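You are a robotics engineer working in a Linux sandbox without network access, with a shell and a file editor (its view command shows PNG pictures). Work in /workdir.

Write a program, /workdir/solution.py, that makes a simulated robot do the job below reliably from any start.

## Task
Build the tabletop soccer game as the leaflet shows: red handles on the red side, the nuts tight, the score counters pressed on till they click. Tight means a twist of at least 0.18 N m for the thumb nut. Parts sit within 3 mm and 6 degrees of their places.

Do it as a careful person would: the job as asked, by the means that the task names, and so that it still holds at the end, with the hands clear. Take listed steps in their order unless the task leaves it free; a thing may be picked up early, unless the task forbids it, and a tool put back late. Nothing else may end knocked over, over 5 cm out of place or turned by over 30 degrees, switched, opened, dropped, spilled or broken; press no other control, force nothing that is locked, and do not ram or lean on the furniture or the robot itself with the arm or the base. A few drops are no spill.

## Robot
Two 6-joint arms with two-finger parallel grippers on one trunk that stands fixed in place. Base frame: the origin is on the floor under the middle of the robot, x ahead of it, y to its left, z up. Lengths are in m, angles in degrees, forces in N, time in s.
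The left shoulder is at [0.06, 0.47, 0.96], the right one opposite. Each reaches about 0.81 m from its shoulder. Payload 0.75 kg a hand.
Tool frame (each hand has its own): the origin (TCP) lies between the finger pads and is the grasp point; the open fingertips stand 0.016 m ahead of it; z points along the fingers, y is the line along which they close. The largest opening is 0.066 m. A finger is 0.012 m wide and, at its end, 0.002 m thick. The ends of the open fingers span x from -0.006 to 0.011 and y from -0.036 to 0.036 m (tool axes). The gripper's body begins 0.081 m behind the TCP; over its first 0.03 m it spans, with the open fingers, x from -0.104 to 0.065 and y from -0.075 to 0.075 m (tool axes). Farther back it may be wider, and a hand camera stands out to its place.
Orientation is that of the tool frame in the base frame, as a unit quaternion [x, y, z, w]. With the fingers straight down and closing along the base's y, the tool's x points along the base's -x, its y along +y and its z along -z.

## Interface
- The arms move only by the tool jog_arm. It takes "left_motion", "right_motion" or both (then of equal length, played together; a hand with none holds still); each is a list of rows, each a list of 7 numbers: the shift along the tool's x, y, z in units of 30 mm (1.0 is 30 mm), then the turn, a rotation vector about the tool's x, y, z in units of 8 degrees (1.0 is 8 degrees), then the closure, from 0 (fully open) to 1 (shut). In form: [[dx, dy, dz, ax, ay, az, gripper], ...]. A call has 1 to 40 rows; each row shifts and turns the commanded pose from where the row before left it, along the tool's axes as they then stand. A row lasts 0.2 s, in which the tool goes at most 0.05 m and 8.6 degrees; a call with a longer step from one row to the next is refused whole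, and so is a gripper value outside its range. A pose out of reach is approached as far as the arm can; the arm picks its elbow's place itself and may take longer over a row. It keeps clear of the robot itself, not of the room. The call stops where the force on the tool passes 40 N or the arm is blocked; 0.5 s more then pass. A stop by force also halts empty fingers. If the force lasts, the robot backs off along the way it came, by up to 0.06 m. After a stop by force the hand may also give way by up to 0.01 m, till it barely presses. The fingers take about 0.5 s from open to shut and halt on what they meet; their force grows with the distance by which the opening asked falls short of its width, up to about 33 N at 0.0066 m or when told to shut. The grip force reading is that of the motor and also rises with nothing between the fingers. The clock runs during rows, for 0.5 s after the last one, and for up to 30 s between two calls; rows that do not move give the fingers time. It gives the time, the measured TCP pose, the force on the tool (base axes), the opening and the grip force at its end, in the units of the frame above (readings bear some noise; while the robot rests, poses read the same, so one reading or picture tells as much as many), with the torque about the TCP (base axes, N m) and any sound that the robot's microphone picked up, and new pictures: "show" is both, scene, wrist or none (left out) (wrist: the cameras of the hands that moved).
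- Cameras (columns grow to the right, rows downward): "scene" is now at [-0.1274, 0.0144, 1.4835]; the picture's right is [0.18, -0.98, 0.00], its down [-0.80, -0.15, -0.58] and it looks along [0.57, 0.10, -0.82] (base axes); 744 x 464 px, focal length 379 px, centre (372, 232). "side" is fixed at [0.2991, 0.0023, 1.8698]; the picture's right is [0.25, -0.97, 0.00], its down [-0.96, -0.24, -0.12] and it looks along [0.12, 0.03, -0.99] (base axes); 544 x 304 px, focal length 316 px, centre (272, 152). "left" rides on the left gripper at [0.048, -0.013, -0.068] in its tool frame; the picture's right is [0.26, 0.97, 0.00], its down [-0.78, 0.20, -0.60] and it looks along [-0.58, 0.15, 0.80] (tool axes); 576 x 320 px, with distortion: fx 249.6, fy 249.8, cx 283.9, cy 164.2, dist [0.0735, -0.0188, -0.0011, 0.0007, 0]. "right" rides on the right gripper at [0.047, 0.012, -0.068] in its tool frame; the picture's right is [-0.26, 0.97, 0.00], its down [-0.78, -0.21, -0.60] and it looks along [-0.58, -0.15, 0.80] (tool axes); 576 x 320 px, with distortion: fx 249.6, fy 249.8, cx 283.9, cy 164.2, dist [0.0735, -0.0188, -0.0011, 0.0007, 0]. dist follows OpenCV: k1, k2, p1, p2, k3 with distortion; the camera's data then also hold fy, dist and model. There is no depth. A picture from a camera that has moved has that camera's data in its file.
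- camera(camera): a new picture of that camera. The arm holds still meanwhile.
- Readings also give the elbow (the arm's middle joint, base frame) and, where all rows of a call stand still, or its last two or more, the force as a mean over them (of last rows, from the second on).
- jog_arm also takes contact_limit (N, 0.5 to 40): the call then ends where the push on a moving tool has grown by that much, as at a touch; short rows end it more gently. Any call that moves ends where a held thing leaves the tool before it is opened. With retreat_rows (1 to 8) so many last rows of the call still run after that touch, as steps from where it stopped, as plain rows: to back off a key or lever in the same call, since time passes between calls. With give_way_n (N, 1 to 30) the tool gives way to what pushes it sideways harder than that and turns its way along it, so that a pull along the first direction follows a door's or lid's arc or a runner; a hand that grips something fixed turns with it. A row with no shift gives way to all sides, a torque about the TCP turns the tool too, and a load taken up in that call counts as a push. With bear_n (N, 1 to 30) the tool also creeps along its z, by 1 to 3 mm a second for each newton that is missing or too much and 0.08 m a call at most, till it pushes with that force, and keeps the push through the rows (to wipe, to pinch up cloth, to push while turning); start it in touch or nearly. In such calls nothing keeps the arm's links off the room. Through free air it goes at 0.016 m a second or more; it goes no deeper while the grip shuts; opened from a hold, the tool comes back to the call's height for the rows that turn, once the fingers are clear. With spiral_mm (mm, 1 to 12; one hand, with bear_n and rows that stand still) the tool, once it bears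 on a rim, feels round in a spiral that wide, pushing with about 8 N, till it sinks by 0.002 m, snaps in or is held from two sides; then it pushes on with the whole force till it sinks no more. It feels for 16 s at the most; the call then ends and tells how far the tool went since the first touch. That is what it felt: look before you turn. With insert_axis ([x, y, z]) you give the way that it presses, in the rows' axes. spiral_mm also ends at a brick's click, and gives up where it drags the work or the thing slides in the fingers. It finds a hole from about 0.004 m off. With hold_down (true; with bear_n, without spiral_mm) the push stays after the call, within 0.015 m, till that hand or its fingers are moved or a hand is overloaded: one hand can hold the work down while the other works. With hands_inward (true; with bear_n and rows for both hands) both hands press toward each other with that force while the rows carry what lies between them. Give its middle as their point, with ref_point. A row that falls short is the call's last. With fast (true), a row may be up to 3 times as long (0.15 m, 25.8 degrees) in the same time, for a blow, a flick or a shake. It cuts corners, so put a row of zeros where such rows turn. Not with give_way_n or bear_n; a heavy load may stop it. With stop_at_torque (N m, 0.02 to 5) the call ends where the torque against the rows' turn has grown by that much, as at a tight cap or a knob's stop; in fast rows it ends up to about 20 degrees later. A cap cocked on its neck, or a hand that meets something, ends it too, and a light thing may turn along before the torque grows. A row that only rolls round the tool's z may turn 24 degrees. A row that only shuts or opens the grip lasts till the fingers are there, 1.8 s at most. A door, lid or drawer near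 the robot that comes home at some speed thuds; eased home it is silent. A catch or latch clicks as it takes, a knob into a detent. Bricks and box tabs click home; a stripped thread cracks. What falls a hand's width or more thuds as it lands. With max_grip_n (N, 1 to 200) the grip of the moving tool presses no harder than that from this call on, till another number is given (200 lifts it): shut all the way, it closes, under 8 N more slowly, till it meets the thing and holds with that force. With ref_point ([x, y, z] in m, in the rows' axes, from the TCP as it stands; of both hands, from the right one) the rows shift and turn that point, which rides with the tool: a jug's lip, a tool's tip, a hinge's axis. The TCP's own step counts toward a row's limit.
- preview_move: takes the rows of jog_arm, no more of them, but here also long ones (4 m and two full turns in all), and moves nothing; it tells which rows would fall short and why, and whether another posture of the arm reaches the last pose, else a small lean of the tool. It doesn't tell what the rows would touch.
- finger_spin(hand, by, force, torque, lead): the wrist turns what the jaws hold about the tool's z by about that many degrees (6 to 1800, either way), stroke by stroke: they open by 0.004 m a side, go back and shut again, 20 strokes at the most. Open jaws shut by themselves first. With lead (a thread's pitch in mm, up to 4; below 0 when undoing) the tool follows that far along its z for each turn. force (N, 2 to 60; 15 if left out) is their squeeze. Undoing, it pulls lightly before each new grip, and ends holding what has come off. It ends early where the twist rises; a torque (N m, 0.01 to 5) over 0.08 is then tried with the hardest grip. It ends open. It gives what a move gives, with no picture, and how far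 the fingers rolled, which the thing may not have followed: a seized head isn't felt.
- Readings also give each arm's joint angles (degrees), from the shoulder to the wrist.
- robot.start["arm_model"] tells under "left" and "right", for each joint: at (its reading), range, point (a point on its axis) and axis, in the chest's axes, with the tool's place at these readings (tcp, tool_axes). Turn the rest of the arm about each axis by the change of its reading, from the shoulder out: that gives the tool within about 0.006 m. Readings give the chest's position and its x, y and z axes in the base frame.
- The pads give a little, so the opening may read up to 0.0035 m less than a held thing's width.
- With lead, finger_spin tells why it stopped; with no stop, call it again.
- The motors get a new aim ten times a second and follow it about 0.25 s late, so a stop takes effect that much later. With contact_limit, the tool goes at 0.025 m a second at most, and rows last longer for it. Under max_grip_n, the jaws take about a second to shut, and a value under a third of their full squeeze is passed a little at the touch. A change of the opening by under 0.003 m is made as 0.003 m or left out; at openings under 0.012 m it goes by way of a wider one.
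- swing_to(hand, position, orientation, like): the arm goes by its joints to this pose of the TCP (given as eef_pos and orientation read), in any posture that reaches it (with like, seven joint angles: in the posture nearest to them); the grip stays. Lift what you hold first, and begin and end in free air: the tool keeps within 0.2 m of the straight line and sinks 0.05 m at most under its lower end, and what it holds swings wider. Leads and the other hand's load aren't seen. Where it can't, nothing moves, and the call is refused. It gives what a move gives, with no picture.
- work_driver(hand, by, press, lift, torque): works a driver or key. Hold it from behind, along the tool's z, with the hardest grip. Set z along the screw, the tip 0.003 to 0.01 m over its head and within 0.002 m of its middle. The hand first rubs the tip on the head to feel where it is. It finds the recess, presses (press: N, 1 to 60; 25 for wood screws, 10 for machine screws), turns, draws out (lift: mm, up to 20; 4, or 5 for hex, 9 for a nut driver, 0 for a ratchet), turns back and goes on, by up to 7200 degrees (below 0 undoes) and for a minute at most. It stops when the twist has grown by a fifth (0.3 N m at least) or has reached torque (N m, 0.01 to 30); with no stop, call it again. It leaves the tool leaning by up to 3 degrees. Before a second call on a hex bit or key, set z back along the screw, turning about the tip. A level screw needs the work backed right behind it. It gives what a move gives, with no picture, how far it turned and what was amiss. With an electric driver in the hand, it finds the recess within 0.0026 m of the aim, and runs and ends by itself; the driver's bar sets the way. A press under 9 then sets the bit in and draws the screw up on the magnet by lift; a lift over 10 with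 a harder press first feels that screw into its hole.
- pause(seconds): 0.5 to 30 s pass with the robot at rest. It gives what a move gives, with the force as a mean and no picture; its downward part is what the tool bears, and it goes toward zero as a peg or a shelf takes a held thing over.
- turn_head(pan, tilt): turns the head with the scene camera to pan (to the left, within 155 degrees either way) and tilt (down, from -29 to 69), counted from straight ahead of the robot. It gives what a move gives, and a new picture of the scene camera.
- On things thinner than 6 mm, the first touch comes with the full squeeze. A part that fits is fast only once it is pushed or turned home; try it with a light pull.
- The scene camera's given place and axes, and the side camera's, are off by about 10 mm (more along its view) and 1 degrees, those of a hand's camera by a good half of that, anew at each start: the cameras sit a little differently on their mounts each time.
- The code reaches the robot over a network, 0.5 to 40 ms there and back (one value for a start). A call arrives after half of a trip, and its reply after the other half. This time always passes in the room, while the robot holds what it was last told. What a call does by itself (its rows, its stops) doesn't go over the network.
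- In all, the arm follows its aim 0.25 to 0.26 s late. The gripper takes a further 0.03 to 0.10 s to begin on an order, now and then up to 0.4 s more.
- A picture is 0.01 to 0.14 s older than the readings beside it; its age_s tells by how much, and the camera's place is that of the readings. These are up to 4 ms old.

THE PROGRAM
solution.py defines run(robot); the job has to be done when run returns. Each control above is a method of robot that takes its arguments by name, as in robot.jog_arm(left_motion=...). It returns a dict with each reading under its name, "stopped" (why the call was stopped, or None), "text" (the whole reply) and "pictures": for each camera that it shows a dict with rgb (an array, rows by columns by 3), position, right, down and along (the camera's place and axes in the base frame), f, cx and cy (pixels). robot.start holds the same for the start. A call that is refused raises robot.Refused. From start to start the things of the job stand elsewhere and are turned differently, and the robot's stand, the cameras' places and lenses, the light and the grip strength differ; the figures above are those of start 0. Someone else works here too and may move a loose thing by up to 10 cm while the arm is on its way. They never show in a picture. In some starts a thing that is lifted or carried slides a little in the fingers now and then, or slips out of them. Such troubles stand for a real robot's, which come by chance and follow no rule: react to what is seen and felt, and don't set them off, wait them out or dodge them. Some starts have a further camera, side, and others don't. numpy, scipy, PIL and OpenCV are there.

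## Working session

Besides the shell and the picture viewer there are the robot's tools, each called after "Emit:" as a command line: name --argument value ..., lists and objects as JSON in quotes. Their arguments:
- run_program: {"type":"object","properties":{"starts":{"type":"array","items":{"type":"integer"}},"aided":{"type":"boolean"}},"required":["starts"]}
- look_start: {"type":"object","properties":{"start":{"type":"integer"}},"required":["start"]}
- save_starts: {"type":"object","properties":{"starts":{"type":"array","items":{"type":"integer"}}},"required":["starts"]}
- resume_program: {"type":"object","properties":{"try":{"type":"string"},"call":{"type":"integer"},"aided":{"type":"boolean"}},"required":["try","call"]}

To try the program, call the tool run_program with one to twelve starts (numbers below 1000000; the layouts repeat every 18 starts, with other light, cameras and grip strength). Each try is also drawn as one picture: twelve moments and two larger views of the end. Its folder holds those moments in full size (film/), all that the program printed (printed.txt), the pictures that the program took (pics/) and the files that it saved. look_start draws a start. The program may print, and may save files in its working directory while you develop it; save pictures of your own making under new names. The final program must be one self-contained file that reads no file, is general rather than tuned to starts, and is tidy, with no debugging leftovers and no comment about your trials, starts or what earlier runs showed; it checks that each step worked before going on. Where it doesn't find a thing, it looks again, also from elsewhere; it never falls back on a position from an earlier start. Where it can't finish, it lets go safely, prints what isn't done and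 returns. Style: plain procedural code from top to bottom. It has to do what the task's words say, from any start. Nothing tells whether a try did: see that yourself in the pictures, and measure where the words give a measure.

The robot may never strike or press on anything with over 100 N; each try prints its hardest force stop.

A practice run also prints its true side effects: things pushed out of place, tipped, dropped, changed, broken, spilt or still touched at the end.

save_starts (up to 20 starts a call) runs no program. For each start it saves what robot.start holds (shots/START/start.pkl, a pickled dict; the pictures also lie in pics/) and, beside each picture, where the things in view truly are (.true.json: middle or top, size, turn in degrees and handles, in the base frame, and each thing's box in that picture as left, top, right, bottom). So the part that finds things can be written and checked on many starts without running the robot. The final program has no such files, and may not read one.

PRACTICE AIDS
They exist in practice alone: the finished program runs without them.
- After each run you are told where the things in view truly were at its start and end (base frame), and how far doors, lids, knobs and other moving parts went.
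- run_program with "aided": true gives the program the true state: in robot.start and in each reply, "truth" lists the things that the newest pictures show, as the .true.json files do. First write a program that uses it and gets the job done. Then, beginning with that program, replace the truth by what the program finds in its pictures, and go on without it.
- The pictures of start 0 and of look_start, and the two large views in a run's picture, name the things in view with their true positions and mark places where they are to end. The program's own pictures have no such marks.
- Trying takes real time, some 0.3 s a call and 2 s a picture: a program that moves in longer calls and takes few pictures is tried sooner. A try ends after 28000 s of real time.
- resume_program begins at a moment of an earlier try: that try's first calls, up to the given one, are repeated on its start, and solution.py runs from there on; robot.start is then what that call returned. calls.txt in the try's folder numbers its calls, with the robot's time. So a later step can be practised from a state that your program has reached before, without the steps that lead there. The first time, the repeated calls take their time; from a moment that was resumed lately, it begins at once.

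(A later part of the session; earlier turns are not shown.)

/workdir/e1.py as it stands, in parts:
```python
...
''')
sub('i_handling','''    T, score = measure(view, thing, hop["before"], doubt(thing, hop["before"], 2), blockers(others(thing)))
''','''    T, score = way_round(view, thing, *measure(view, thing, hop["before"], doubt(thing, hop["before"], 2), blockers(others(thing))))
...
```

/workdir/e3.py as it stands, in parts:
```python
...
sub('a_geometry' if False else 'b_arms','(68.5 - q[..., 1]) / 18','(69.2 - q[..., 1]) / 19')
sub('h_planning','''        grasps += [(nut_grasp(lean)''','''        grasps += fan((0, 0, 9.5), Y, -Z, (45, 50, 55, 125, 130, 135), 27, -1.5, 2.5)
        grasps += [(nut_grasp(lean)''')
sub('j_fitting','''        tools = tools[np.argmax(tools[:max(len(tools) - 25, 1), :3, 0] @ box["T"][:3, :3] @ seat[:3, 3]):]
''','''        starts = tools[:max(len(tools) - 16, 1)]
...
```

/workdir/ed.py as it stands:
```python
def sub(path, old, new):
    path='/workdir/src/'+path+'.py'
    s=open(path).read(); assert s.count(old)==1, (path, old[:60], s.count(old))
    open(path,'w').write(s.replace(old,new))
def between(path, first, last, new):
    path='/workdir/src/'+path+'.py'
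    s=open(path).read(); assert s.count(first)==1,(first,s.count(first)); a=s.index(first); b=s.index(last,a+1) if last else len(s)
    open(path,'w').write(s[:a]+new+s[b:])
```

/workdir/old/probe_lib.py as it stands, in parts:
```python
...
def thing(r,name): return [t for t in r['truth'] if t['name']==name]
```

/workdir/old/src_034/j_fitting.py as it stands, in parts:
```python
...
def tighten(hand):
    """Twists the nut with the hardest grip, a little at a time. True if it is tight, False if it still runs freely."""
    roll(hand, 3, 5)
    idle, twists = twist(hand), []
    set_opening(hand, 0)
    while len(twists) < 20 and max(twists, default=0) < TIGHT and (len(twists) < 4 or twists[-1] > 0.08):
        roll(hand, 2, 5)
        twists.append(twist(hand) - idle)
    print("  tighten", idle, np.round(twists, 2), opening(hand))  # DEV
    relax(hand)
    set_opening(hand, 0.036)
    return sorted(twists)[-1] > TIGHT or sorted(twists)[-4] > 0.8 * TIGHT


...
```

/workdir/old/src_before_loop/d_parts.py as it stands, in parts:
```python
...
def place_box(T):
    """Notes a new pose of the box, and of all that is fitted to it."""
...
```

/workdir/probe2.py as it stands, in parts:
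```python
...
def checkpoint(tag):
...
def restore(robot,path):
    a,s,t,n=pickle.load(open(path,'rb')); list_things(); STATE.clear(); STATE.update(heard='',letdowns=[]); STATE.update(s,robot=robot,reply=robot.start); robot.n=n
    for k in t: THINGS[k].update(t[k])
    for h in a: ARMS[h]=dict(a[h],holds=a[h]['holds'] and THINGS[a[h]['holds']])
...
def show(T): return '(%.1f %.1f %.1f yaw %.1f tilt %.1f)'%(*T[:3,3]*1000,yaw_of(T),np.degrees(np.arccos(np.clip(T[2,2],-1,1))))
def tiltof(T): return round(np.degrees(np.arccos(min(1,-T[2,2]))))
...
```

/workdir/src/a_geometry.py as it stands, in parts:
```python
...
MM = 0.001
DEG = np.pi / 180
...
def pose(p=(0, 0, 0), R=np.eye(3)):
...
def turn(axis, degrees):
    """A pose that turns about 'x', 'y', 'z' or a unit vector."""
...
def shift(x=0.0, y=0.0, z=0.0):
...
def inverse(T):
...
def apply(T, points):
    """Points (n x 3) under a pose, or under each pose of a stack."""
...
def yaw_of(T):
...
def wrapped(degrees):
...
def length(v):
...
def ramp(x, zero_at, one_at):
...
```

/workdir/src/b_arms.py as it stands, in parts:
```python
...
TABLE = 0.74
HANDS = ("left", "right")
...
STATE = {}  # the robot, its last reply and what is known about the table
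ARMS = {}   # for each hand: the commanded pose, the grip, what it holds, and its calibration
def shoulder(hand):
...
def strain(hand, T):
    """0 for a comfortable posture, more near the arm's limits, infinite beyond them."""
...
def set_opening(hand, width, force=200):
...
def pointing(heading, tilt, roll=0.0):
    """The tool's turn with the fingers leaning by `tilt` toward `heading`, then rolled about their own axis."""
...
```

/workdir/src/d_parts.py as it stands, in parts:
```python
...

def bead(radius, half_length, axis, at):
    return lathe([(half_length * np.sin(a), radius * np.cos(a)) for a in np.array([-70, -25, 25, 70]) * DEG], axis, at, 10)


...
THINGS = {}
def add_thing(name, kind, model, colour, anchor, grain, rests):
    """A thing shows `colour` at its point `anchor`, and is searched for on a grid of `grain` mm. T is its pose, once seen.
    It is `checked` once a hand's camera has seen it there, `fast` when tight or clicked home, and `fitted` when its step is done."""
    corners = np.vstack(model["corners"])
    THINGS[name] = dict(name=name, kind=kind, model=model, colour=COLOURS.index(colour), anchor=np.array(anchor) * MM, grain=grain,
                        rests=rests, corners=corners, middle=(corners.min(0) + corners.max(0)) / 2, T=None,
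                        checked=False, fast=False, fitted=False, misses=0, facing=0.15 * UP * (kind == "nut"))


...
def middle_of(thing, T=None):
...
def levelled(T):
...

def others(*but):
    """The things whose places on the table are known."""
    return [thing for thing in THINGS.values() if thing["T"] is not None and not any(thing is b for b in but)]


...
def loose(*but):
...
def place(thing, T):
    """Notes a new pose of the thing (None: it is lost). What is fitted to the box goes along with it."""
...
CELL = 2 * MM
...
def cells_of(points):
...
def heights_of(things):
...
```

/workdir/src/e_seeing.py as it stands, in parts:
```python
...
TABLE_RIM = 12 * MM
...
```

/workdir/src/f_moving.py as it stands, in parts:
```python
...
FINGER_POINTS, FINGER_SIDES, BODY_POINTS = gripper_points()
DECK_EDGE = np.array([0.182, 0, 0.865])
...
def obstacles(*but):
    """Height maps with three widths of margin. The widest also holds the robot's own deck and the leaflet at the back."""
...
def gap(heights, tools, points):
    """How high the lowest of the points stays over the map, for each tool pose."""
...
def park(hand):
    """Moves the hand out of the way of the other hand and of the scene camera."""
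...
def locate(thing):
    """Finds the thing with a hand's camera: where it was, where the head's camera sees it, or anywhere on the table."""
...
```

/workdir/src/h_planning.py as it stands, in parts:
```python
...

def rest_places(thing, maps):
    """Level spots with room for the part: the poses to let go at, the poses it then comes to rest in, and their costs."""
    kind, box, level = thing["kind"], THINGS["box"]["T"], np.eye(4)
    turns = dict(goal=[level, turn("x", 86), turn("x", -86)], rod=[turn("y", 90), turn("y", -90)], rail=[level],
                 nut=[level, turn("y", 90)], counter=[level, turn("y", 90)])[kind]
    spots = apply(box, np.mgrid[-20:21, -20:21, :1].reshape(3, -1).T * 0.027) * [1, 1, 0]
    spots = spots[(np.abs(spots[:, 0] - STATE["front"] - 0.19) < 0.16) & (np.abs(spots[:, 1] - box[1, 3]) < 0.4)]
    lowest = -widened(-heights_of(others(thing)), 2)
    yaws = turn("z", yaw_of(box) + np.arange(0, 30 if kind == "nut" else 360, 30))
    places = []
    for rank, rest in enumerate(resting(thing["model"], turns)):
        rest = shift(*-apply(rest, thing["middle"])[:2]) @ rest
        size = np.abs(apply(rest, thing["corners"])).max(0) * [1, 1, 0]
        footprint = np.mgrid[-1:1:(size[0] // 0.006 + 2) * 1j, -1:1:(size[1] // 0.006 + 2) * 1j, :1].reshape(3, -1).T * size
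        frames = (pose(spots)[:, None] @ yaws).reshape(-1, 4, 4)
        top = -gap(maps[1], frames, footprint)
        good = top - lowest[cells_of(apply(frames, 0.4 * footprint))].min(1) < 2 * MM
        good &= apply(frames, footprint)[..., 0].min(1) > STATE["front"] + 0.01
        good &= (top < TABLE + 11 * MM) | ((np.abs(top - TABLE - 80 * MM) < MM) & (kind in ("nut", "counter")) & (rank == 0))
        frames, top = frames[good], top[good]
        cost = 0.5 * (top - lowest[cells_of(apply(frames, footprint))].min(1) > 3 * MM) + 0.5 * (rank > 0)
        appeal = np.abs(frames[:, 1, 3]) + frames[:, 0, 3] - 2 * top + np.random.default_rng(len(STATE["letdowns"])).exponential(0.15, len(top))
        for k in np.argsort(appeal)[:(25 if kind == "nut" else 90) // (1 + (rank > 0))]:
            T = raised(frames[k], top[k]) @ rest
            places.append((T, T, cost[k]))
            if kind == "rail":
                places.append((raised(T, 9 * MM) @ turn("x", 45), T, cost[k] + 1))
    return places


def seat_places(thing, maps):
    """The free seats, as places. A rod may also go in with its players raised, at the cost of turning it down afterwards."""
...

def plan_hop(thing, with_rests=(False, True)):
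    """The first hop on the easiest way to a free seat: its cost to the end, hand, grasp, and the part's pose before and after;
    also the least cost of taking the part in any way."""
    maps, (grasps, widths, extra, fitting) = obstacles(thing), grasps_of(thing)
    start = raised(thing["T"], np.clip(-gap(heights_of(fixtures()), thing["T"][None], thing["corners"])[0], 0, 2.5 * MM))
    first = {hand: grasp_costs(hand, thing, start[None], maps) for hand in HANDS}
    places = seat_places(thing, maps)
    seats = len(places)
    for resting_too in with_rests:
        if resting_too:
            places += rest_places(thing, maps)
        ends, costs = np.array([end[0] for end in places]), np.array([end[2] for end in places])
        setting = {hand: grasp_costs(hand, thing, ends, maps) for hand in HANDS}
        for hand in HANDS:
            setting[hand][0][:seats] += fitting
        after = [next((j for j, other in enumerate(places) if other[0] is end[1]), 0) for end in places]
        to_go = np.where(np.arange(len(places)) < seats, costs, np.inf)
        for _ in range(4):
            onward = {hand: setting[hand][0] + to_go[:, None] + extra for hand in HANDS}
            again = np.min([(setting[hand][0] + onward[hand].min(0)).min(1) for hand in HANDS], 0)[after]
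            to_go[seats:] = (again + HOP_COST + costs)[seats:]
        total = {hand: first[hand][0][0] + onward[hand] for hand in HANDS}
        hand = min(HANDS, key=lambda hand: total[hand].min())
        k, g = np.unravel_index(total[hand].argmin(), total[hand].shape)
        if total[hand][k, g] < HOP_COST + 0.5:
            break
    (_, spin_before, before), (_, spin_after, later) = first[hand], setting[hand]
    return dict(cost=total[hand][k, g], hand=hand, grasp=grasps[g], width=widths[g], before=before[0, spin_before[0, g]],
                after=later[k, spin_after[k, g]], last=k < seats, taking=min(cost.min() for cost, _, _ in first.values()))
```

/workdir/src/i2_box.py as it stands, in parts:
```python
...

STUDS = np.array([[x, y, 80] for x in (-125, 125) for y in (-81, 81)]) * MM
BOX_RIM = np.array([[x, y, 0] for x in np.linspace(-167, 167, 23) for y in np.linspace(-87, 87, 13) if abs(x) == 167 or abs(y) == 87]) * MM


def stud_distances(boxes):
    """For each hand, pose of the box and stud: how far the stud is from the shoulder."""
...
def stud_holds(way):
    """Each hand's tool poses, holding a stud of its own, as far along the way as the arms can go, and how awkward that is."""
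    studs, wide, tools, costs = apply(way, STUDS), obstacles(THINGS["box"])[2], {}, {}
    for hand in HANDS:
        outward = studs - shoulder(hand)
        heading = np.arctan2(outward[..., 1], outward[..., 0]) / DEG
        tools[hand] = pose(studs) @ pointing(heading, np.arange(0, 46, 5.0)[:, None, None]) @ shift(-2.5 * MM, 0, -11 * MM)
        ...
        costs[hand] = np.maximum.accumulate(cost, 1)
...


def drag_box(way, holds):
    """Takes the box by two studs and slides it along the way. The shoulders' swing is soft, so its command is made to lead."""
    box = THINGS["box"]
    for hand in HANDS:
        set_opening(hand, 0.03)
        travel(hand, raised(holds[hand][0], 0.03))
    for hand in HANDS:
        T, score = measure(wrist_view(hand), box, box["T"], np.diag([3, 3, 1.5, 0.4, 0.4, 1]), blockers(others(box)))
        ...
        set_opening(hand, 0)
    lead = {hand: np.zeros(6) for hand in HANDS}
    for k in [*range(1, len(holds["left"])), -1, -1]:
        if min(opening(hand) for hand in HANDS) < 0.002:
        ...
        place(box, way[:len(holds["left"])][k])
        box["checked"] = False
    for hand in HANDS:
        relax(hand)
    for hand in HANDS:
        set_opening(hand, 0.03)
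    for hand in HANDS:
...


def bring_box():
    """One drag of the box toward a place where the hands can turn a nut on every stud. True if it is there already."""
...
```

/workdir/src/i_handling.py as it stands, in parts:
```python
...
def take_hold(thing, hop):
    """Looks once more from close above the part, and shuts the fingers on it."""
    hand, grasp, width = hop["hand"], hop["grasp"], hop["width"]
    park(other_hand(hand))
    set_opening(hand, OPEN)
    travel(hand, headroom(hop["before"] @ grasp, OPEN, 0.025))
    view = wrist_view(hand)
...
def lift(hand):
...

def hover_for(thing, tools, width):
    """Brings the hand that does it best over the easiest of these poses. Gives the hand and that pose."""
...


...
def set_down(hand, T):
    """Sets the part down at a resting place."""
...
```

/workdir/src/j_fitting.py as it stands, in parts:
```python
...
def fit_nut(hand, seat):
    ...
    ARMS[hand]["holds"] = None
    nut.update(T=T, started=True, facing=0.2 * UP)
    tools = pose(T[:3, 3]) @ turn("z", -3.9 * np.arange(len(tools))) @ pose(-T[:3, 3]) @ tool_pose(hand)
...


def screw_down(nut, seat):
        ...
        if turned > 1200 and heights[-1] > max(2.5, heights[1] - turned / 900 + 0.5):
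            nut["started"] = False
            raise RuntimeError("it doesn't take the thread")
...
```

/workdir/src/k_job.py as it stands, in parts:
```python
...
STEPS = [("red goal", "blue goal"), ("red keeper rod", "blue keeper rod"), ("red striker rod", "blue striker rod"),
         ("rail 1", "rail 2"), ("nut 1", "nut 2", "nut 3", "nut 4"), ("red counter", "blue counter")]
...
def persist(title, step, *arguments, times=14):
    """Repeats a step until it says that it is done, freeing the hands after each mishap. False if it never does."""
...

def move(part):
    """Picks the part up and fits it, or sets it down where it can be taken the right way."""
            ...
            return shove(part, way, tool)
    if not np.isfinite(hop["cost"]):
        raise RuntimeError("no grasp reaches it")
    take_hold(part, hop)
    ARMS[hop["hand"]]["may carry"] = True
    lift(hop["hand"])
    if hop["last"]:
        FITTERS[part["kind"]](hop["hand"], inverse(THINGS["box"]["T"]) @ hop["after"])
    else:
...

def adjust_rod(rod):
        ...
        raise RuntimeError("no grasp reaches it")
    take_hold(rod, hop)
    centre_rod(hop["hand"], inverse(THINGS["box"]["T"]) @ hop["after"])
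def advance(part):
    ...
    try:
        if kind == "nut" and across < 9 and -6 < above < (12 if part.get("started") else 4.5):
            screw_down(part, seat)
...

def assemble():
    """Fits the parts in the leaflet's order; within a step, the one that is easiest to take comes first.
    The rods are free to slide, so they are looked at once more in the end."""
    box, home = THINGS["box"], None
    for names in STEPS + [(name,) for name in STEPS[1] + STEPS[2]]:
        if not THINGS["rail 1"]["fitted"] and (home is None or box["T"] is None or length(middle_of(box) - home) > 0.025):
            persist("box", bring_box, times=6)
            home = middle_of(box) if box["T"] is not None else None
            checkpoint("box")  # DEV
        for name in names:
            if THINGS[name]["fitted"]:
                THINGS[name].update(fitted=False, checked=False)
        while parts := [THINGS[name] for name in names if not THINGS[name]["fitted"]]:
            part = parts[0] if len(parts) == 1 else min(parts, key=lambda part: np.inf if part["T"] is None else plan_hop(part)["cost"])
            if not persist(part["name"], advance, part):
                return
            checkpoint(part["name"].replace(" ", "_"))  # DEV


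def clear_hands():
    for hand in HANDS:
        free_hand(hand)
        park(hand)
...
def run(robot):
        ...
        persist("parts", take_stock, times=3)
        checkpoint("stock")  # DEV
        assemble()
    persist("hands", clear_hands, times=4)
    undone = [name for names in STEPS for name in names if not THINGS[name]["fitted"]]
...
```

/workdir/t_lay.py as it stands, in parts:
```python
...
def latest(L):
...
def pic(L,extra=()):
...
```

```bash
cd /workdir && mv src/i2_box.py src/ii_box.py && python - <<'E'
from ed import *
f='ii_box'
between(f,'STUDS = np.array','def drag_box','''HANDLE_ENDS = np.array([[x, y, 0] for x in (-95, 95) for y in (-154, 154)]) * MM


def stud_distances(boxes):
    """For each hand, pose of the box and stud: how far the stud is from the shoulder."""
    return np.array([length((apply(boxes, STUDS) - shoulder(hand))[..., :2]) for hand in HANDS])


def unhandiness(boxes):
    """How far each pose of the box is from lying across the robot's front, on the table,
    with every stud in easy reach and with room for the rods' handles."""
    cost = np.interp(stud_distances(boxes).min(0).max(-1), [0.54, 0.63, 0.83], [0, 3.6, 30])
    cost += 4 * ramp(STATE["front"] - apply(boxes, BOX_RIM)[..., 0].min(-1), TABLE_RIM, 0.04) ** 2
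    cost += 3 * ramp(apply(boxes, HANDLE_ENDS)[..., 0].min(-1) - DECK_EDGE[0], 0.023, -0.007) ** 2
    return cost + 2 * np.abs(boxes[..., 1, 3]) + 2 * np.abs(boxes[..., 0, 0])


def box_ways(around):
    """Ways (stacks of poses) to places where the box lies handier, clear of the things around, each with its cost."""
    box = THINGS["box"]
    room = cv2.distanceTransform((heights_of(around) < TABLE + MM).astype(np.uint8), cv2.DIST_L2, 5) * CELL

    def crowding(poses, overhang):
        rim = apply(poses, BOX_RIM)
        edges = np.minimum(rim[..., 0] - STATE["front"] + overhang, STATE["front"] + 0.42 - rim[..., 0])
        return np.square(ramp(np.minimum(room[cells_of(rim)], edges + 0.02), 0.02, 0)).max(-1)

    start, at_present = np.r_[box["T"][:2, 3], yaw_of(box["T"])], unhandiness(box["T"])
    ends = np.array([[x, y, start[2] + wrapped(across + skew - start[2])]
                     for x in np.arange(max(STATE["front"] + 0.08, DECK_EDGE[0] + 0.183), STATE["front"] + 0.25, 0.005)
                     for y in np.arange(-0.05, 0.25, 0.01) for across in (-90, 90) for skew in (-16, -8, 0, 8, 16)])
    poses = shift(ends[:, 0], ends[:, 1], TABLE) @ turn("z", ends[:, 2])
    cost = unhandiness(poses) + 8 * crowding(poses, 0) + 2 * length(ends[:, :2] - start[:2]) + np.abs(ends[:, 2] - start[2]) / 200
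    u = np.linspace(0, 1, 31)[:, None]
    bends = np.mgrid[-0.06:0.061:0.015, -0.06:0.061:0.015, :1].reshape(3, -1).T
    ways = []
    for k in np.argsort(cost)[:min(24, np.sum(cost < at_present - 0.5))]:
        shares = np.stack([np.c_[u ** p, u ** q, u ** r] for p, q, r in ((1, 1, 1), (2, 1, 1), (3, 3, 1), (1, 3, 1), (1, 1, 2))])
        tracks = (start + shares * (ends[k] - start))[:, None] + np.sin(np.pi * u) * bends[:, None]
        tracks = tracks.reshape(-1, len(u), 3)
        poses = shift(tracks[..., 0], tracks[..., 1], TABLE) @ turn("z", tracks[..., 2])
        left, right = stud_distances(poses).max(2)
        stretch = np.maximum(left, right[:, ::-1]).min(1)
        effort = 20 * crowding(poses, 0.04).mean(1) + 3 * length(np.diff(tracks[..., :2], axis=1)).sum(1) + 2 * ramp(stretch, 0.64, 0.74)
        if cost[k] + effort.min() < at_present + 1.5:
            ways.append((cost[k] + effort.min(), poses[effort.argmin()]))
    return ways


def in_way(parts, way):
    """The parts that the box would come close to."""
    distances = [distance_from_box(way, apply(part["T"], part["corners"])).min(1) for part in parts]
    return [part for part, distance in zip(parts, distances) if distance.min() < min(18 * MM, distance[0] - 3 * MM)]


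def box_holds(way):
    """Each hand's tool poses as far along the way as the arms can go, and how awkward that is.
    A hand holds a stud of its own, which can turn between the fingers, or, once the rails are on, the rail beside it."""
    railed, yaws = THINGS["rail 1"]["fitted"], yaw_of(way)[:, None]
    spots, wide, tools, costs = apply(way, STUDS * [0.64 if railed else 1, 1, 1]), obstacles(THINGS["box"])[2], {}, {}
    for hand in HANDS:
        outward = spots - shoulder(hand)
        heading = np.arctan2(outward[..., 1], outward[..., 0]) / DEG
        heading = yaws + 180 * np.round((heading - yaws)[0] / 180) if railed else heading
        tools[hand] = pose(spots) @ pointing(heading, np.arange(0, 46, 5.0)[:, None, None]) @ shift(-2.5 * MM, 0, -11 * MM)
        cost = strain(hand, tools[hand]) + np.linspace(0, 0.5, 10)[:, None, None]
        cost += 5 * ramp(gap(wide, tools[hand].reshape(-1, 4, 4), BODY_POINTS), 0.015, 0).reshape(cost.shape)
        costs[hand] = np.maximum.accumulate(cost, 1)
    apart = np.minimum.accumulate(spots[:, :, None, 1] - spots[:, None, :, 1]) > 0.08
    total = costs["left"].min(0)[:, :, None] + costs["right"].min(0)[:, None, :] + np.linspace(15, 0, len(way))[:, None, None]
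    total = np.where(apart, total + 50 * (0.3 - length(STUDS[:, None] - STUDS)), np.inf)
    last, *chosen = np.unravel_index(total.argmin(), total.shape)
    return total.min(), {hand: tools[hand][costs[hand][:, last, k].argmin(), :last + 1, k] for hand, k in zip(HANDS, chosen)}


''')
sub(f,'''"""Takes the box by two studs and slides it''','''"""Takes the box with both hands and slides it''')
sub(f,'''        set_opening(hand, 0.03)
        travel''','''        set_opening(hand, 0.036)
        travel''')
sub(f,'''        set_opening(hand, 0.03)
    for hand in HANDS:
        park''','''        set_opening(hand, 0.036)
    for hand in HANDS:
        park''')
between(f,'def bring_box',None,'''def set_aside(part, way):
    """Takes a part out of the box's way."""
    part["asides"] += 1
    if locate(part):
        hop = plan_hop(part, [False], way)
        print("aside", part["name"], hop["hand"], round(hop["cost"], 1), tiltof(hop["before"] @ hop["grasp"]), tiltof(hop["after"] @ hop["grasp"]), "w%d" % (hop["width"] / MM), show(hop["after"]))  # DEV
        pick_up(part, hop)
        set_down(hop["hand"], hop["after"])


def bring_box():
    """One step toward having the box where the hands can turn a nut on every stud. True if it is there."""
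    box = THINGS["box"]
    if not locate(box):
        raise RuntimeError("the box isn't to be seen")
    place(box, levelled(box["T"]))
    around = [thing for thing in others(box) if not thing["fitted"]]
    small = [part for part in around if part["kind"] in ("nut", "counter") and part["asides"] < 2]
    ways = box_ways(around) + box_ways([thing for thing in around if not any(thing is part for part in small)])
    options = [(cost + 0.7 * len(in_way(small, way)), way, *box_holds(way)) for cost, way in ways]
    options = [option for option in options if np.isfinite(option[2])]
    if not options:
        return True
    _, way, _, holds = min(options, key=lambda option: option[0] + 0.3 * option[2])
    print("drag to", show(way[-1]), len(holds["left"]), "reach %.3f" % stud_distances(way[-1]).min(0).max(), [p["name"] for p in in_way(small, way)])  # DEV
    if in_way(small, way):
        set_aside(in_way(small, way)[0], way)
    else:
        for hand in HANDS:
            park(hand)
        drag_box(way, holds)
    return False
''')
f='d_parts'
sub(f,'''def bead(''','''STUDS = np.array([[x, y, 80] for x in (-125, 125) for y in (-81, 81)]) * MM
BOX_RIM = np.array([[x, y, 0] for x in np.linspace(-167, 167, 23) for y in np.linspace(-87, 87, 13) if abs(x) == 167 or abs(y) == 87]) * MM


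def bead(''')
sub(f,'misses=0, facing=','misses=0, asides=0, facing=')
sub(f,'''def others(*but):''','''def distance_from_box(poses, points):
    """For each pose of the box and each point: how far the point lies beside the box."""
    return length(np.maximum(np.abs(apply(inverse(poses), points)) - BOX_RIM.max(0), 0)[..., :2])


def others(*but):''')
f='h_planning'
sub(f,'''def rest_places(thing, maps):
    """Level spots with room for the part: the poses to let go at, the poses it then comes to rest in, and their costs."""''','''def rest_places(thing, maps, box_way=None):
    """Level spots with room for the part, off the box's way: the poses to let go at, those it comes to rest in, and their costs."""''')
sub(f,'''    lowest = -widened''','''    if box_way is not None:
        spots = spots[distance_from_box(box_way, spots).min(0) > 0.06]
    lowest = -widened''')
sub(f,'''def plan_hop(thing, with_rests=(False, True)):
    """The first hop on the easiest way to a free seat: its cost to the end, hand, grasp, and the part's pose before and after;
    also the least cost of taking the part in any way."""''','''def plan_hop(thing, with_rests=(False, True), box_way=None):
    """The first hop on the easiest way to a free seat, or else off the box's way: its cost to the end, hand, grasp,
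    and the part's pose before and after; also the least cost of taking the part in any way."""''')
sub(f,'''    places = seat_places(thing, maps)
    seats = len(places)
''','''    places = seat_places(thing, maps) if box_way is None else rest_places(thing, maps, box_way)
    seats = len(places)
    if not seats:
        raise RuntimeError("there is no room for it")
''')
sub(f,'''        for hand in HANDS:
            setting[hand][0][:seats] += fitting''','''        for hand in HANDS if box_way is None else ():
            setting[hand][0][:seats] += fitting''')
f='i_handling'
sub(f,'''    hand, grasp, width = hop["hand"], hop["grasp"], hop["width"]
''','''    hand, grasp, width = hop["hand"], hop["grasp"], hop["width"]
    if not np.isfinite(hop["cost"]):
        raise RuntimeError("no grasp reaches it")
''')
sub(f,'''def hover_for(''','''def pick_up(thing, hop):
    take_hold(thing, hop)
    ARMS[hop["hand"]]["may carry"] = True
    lift(hop["hand"])


def hover_for(''')
f='k_job'
sub(f,'''    if not np.isfinite(hop["cost"]):
        raise RuntimeError("no grasp reaches it")
    take_hold(part, hop)
    ARMS[hop["hand"]]["may carry"] = True
    lift(hop["hand"])
''','''    pick_up(part, hop)
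    part["idles"] = False
''')
sub(f,'''    if not np.isfinite(hop["cost"]):
        raise RuntimeError("no grasp reaches it")
    take_hold(rod, hop)''','''    take_hold(rod, hop)''')
sub(f,'(12 if part.get("started") else 4.5)','(4.5 if part.get("idles") else 12)')
between(f,'def assemble','def clear_hands','''def assemble():
    """Fits the parts in the leaflet's order; within a step, the one that is easiest to take comes first.
    The box is brought back if it has crept away. The rods are free to slide, so they are looked at once more in the end."""
    box, tolerable = THINGS["box"], -1
    for names in STEPS + [(name,) for name in STEPS[1] + STEPS[2]]:
        for name in names:
            if THINGS[name]["fitted"]:
                THINGS[name].update(fitted=False, checked=False)
        while parts := [THINGS[name] for name in names if not THINGS[name]["fitted"]]:
            if THINGS["rail 1"]["fitted"] == THINGS["rail 2"]["fitted"] and (box["T"] is None or unhandiness(box["T"]) > tolerable):
                persist("box", bring_box)
                if box["T"] is None:
                    return
                tolerable = unhandiness(box["T"]) + 0.7
                checkpoint("box")  # DEV
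            part = parts[0] if len(parts) == 1 else min(parts, key=lambda part: np.inf if part["T"] is None else plan_hop(part)["cost"])
            if not persist(part["name"], advance, part):
                return
            checkpoint(part["name"].replace(" ", "_"))  # DEV


''')
f='j_fitting'
sub(f,'nut.update(T=T, started=True, facing','nut.update(T=T, facing')
sub(f,'nut["started"] = False','nut["idles"] = True')
E
grep -n "started" src/*.py probe2.py
```

```text
src/k_job.py:71:    part["started"] = hop["last"]
src/k_job.py:101:        elif kind == "rail" and across < 9 and 15 < above < 26 and abs(part["T"][2, 0]) > 0.04 and part.pop("started", False):
src/k_job.py:103:        elif kind == "counter" and across < 4 and above < 5 and part.pop("started", False):
probe2.py:25:def strip(): return {n:{k:t[k] for k in t if k in('T','fitted','seat','checked','fast','misses','started','facing')} for n,t in THINGS.items()}
```

```bash
cd /workdir && python - <<'E'
from ed import *
f='k_job'
between(f,'def assemble','def clear_hands','''def assemble():
    """Fits the parts in the leaflet's order; within a step, the one that is easiest to take comes first.
    The rods are free to slide, so they are looked at once more in the end."""
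    for names in STEPS + [(name,) for name in STEPS[1] + STEPS[2]]:
        for name in names:
            if THINGS[name]["fitted"]:
                THINGS[name].update(fitted=False, checked=False)
        while parts := [THINGS[name] for name in names if not THINGS[name]["fitted"]]:
            choice = len(parts) > 1 and THINGS["box"]["T"] is not None
            part = min(parts, key=lambda part: plan_hop(part)["cost"] if choice and part["T"] is not None else np.inf)
            if not persist(part["name"], advance, part):
                return
            checkpoint(part["name"].replace(" ", "_"))  # DEV


''')
sub(f,'''def move(part):''','''def place_box():
    """Brings the box within reach, and notes how far it may creep off before that is done again."""
    persist("box", bring_box)
    STATE["tolerable"] = 0 if THINGS["box"]["T"] is None else unhandiness(THINGS["box"]["T"]) + 0.7
    checkpoint("box")  # DEV


def move(part):''')
sub(f,'''    place(box, levelled(box["T"]))
    try:
        if kind == "nut" and''','''    place(box, levelled(box["T"]))
    try:
        if kind != "rail" and unhandiness(box["T"]) > STATE["tolerable"]:
            place_box()
        elif kind == "nut" and''')
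sub(f,'''        checkpoint("stock")  # DEV
''','''        checkpoint("stock")  # DEV
        place_box()
''')
f='ii_box'
sub(f,'''def box_ways(around):''','''def riders():
    """The parts that lie on the box without being fitted yet, each with its pose in the box's frame."""
    box = THINGS["box"]["T"]
    return {part["name"]: inverse(box) @ part["T"] for part in loose() if distance_from_box(box, middle_of(part)) == 0}


def box_ways(around):''')
sub(f,'''    around = [thing for thing in others(box) if not thing["fitted"]]
    small''','''    around = [thing for thing in others(box) if not thing["fitted"] and thing["name"] not in riders()]
    small''')
sub(f,'''    lead = {hand: np.zeros(6) for hand in HANDS}
''','''    lead, riding = {hand: np.zeros(6) for hand in HANDS}, riders()
''')
sub(f,'''        box["checked"] = False
    for hand in HANDS:
        relax''','''        box["checked"] = False
        for name, T in riding.items():
            THINGS[name].update(T=box["T"] @ T, checked=False)
    for hand in HANDS:
        relax''')
E
sed -i "s/'misses','started','facing'/'misses','started','facing','asides','idles'/; s/STATE.update(heard='',letdowns=\[\])/STATE.update(heard='',letdowns=[],tolerable=99)/" probe2.py
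cat > t.py <<'E'
from t_lay import *
ims=[]
for L in map(int,sys.argv[2:]):
    restore(R,latest(L))
    if L==3:
        THINGS['nut 2']['T']=pose([.498,-.167,.7446])@turn('z',90)@turn('y',42); THINGS['nut 4']['T']=pose([.659,-.322,.745])
    import dev
    dev.locate=lambda t:True; dev.park=lambda h:None; dev.pick_up=lambda p,h:p.update(T=h['after']); dev.set_down=lambda *a:None
    dev.drag_box=lambda way,holds:place(THINGS['box'],way[len(holds['left'])-1])
    print('--',L); t0=time.time()
    for k in range(6):
        if dev.bring_box(): break
    print('   %.0fs'%(time.time()-t0)); ims.append(pic(L))
cv2.imwrite('v/%s.png'%sys.argv[1],np.vstack([np.hstack(ims[k:k+3]) for k in range(0,9,3)]))
E
export OMP_NUM_THREADS=1 OPENBLAS_NUM_THREADS=1; (python t.py a 0 1 2 3 4 5 6 7 8 > /tmp/a0 2>&1 &  python t.py b 9 10 11 12 13 14 15 16 17 > /tmp/a1 2>&1; wait); cat /tmp/a0 /tmp/a1; python -c "
import cv2,numpy as np
cv2.imwrite('v/v.png',np.vstack([cv2.imread('v/a.png'),cv2.imread('v/b.png')]))"
```

```text
-- 0
drag to (488.0 80.0 740.0 yaw 74.0 tilt 0.0) 30 reach 0.623 ['blue counter']
aside blue counter right 2.0 37 30 w60 (416.3 -167.5 755.7 yaw -58.3 tilt 90.0)
drag to (448.0 80.0 740.0 yaw 82.0 tilt 0.0) 26 reach 0.613 ['nut 1']
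aside nut 1 right 0.0 2 0 w27 (458.4 -187.1 747.8 yaw -74.4 tilt 0.0)
drag to (473.0 80.0 740.0 yaw 74.0 tilt 0.0) 29 reach 0.612 []
drag to (448.0 80.0 740.0 yaw 82.0 tilt 0.0) 31 reach 0.613 []
   23s
-- 1
drag to (382.0 10.0 740.0 yaw -90.0 tilt 0.0) 31 reach 0.537 ['red counter']
aside red counter right 1.3 9 0 w60 (381.0 -253.4 752.8 yaw -119.3 tilt 90.0)
drag to (382.0 10.0 740.0 yaw -90.0 tilt 0.0) 31 reach 0.537 []
   10s
-- 2
drag to (410.0 80.0 740.0 yaw -106.0 tilt 0.0) 31 reach 0.566 []
   6s
-- 3
drag to (407.0 40.0 740.0 yaw 82.0 tilt 0.0) 31 reach 0.555 []
   7s
-- 4
drag to (381.0 20.0 740.0 yaw -90.0 tilt 0.0) 31 reach 0.543 ['red counter']
aside red counter right 1.3 7 0 w60 (365.3 -227.8 755.2 yaw 93.5 tilt 90.0)
drag to (381.0 20.0 740.0 yaw -90.0 tilt 0.0) 31 reach 0.543 []
   12s
-- 5
drag to (365.0 150.0 740.0 yaw -90.0 tilt 0.0) 31 reach 0.589 []
   6s
-- 6
drag to (371.0 210.0 740.0 yaw -90.0 tilt 0.0) 31 reach 0.549 []
   5s
-- 7
drag to (370.0 170.0 740.0 yaw -98.0 tilt 0.0) 31 reach 0.573 []
   5s
-- 8
drag to (383.0 40.0 740.0 yaw 90.0 tilt 0.0) 31 reach 0.558 []
   6s
-- 9
drag to (411.0 140.0 740.0 yaw -90.0 tilt 0.0) 31 reach 0.627 []
   6s
-- 10
drag to (425.0 20.0 740.0 yaw -90.0 tilt 0.0) 31 reach 0.576 []
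   6s
-- 11
drag to (379.0 40.0 740.0 yaw -90.0 tilt 0.0) 31 reach 0.555 ['red counter']
aside red counter right 1.4 13 0 w60 (398.6 -332.5 755.8 yaw -83.7 tilt 90.0)
drag to (379.0 40.0 740.0 yaw -90.0 tilt 0.0) 31 reach 0.555 []
   10s
-- 12
drag to (370.0 40.0 740.0 yaw 90.0 tilt 0.0) 31 reach 0.549 []
   5s
-- 13
drag to (419.0 70.0 740.0 yaw -90.0 tilt 0.0) 31 reach 0.605 []
   5s
-- 14
drag to (370.0 80.0 740.0 yaw -98.0 tilt 0.0) 31 reach 0.558 []
   5s
-- 15
drag to (390.0 30.0 740.0 yaw -98.0 tilt 0.0) 31 reach 0.539 []
   5s
-- 16
drag to (365.0 60.0 740.0 yaw -98.0 tilt 0.0) 31 reach 0.540 []
   5s
-- 17
drag to (419.0 70.0 740.0 yaw -90.0 tilt 0.0) 31 reach 0.605 ['red counter']
aside red counter right 1.5 16 10 w60 (425.9 -176.9 755.9 yaw -121.1 tilt 90.0)
drag to (419.0 70.0 740.0 yaw -90.0 tilt 0.0) 31 reach 0.605 []
   14s
```

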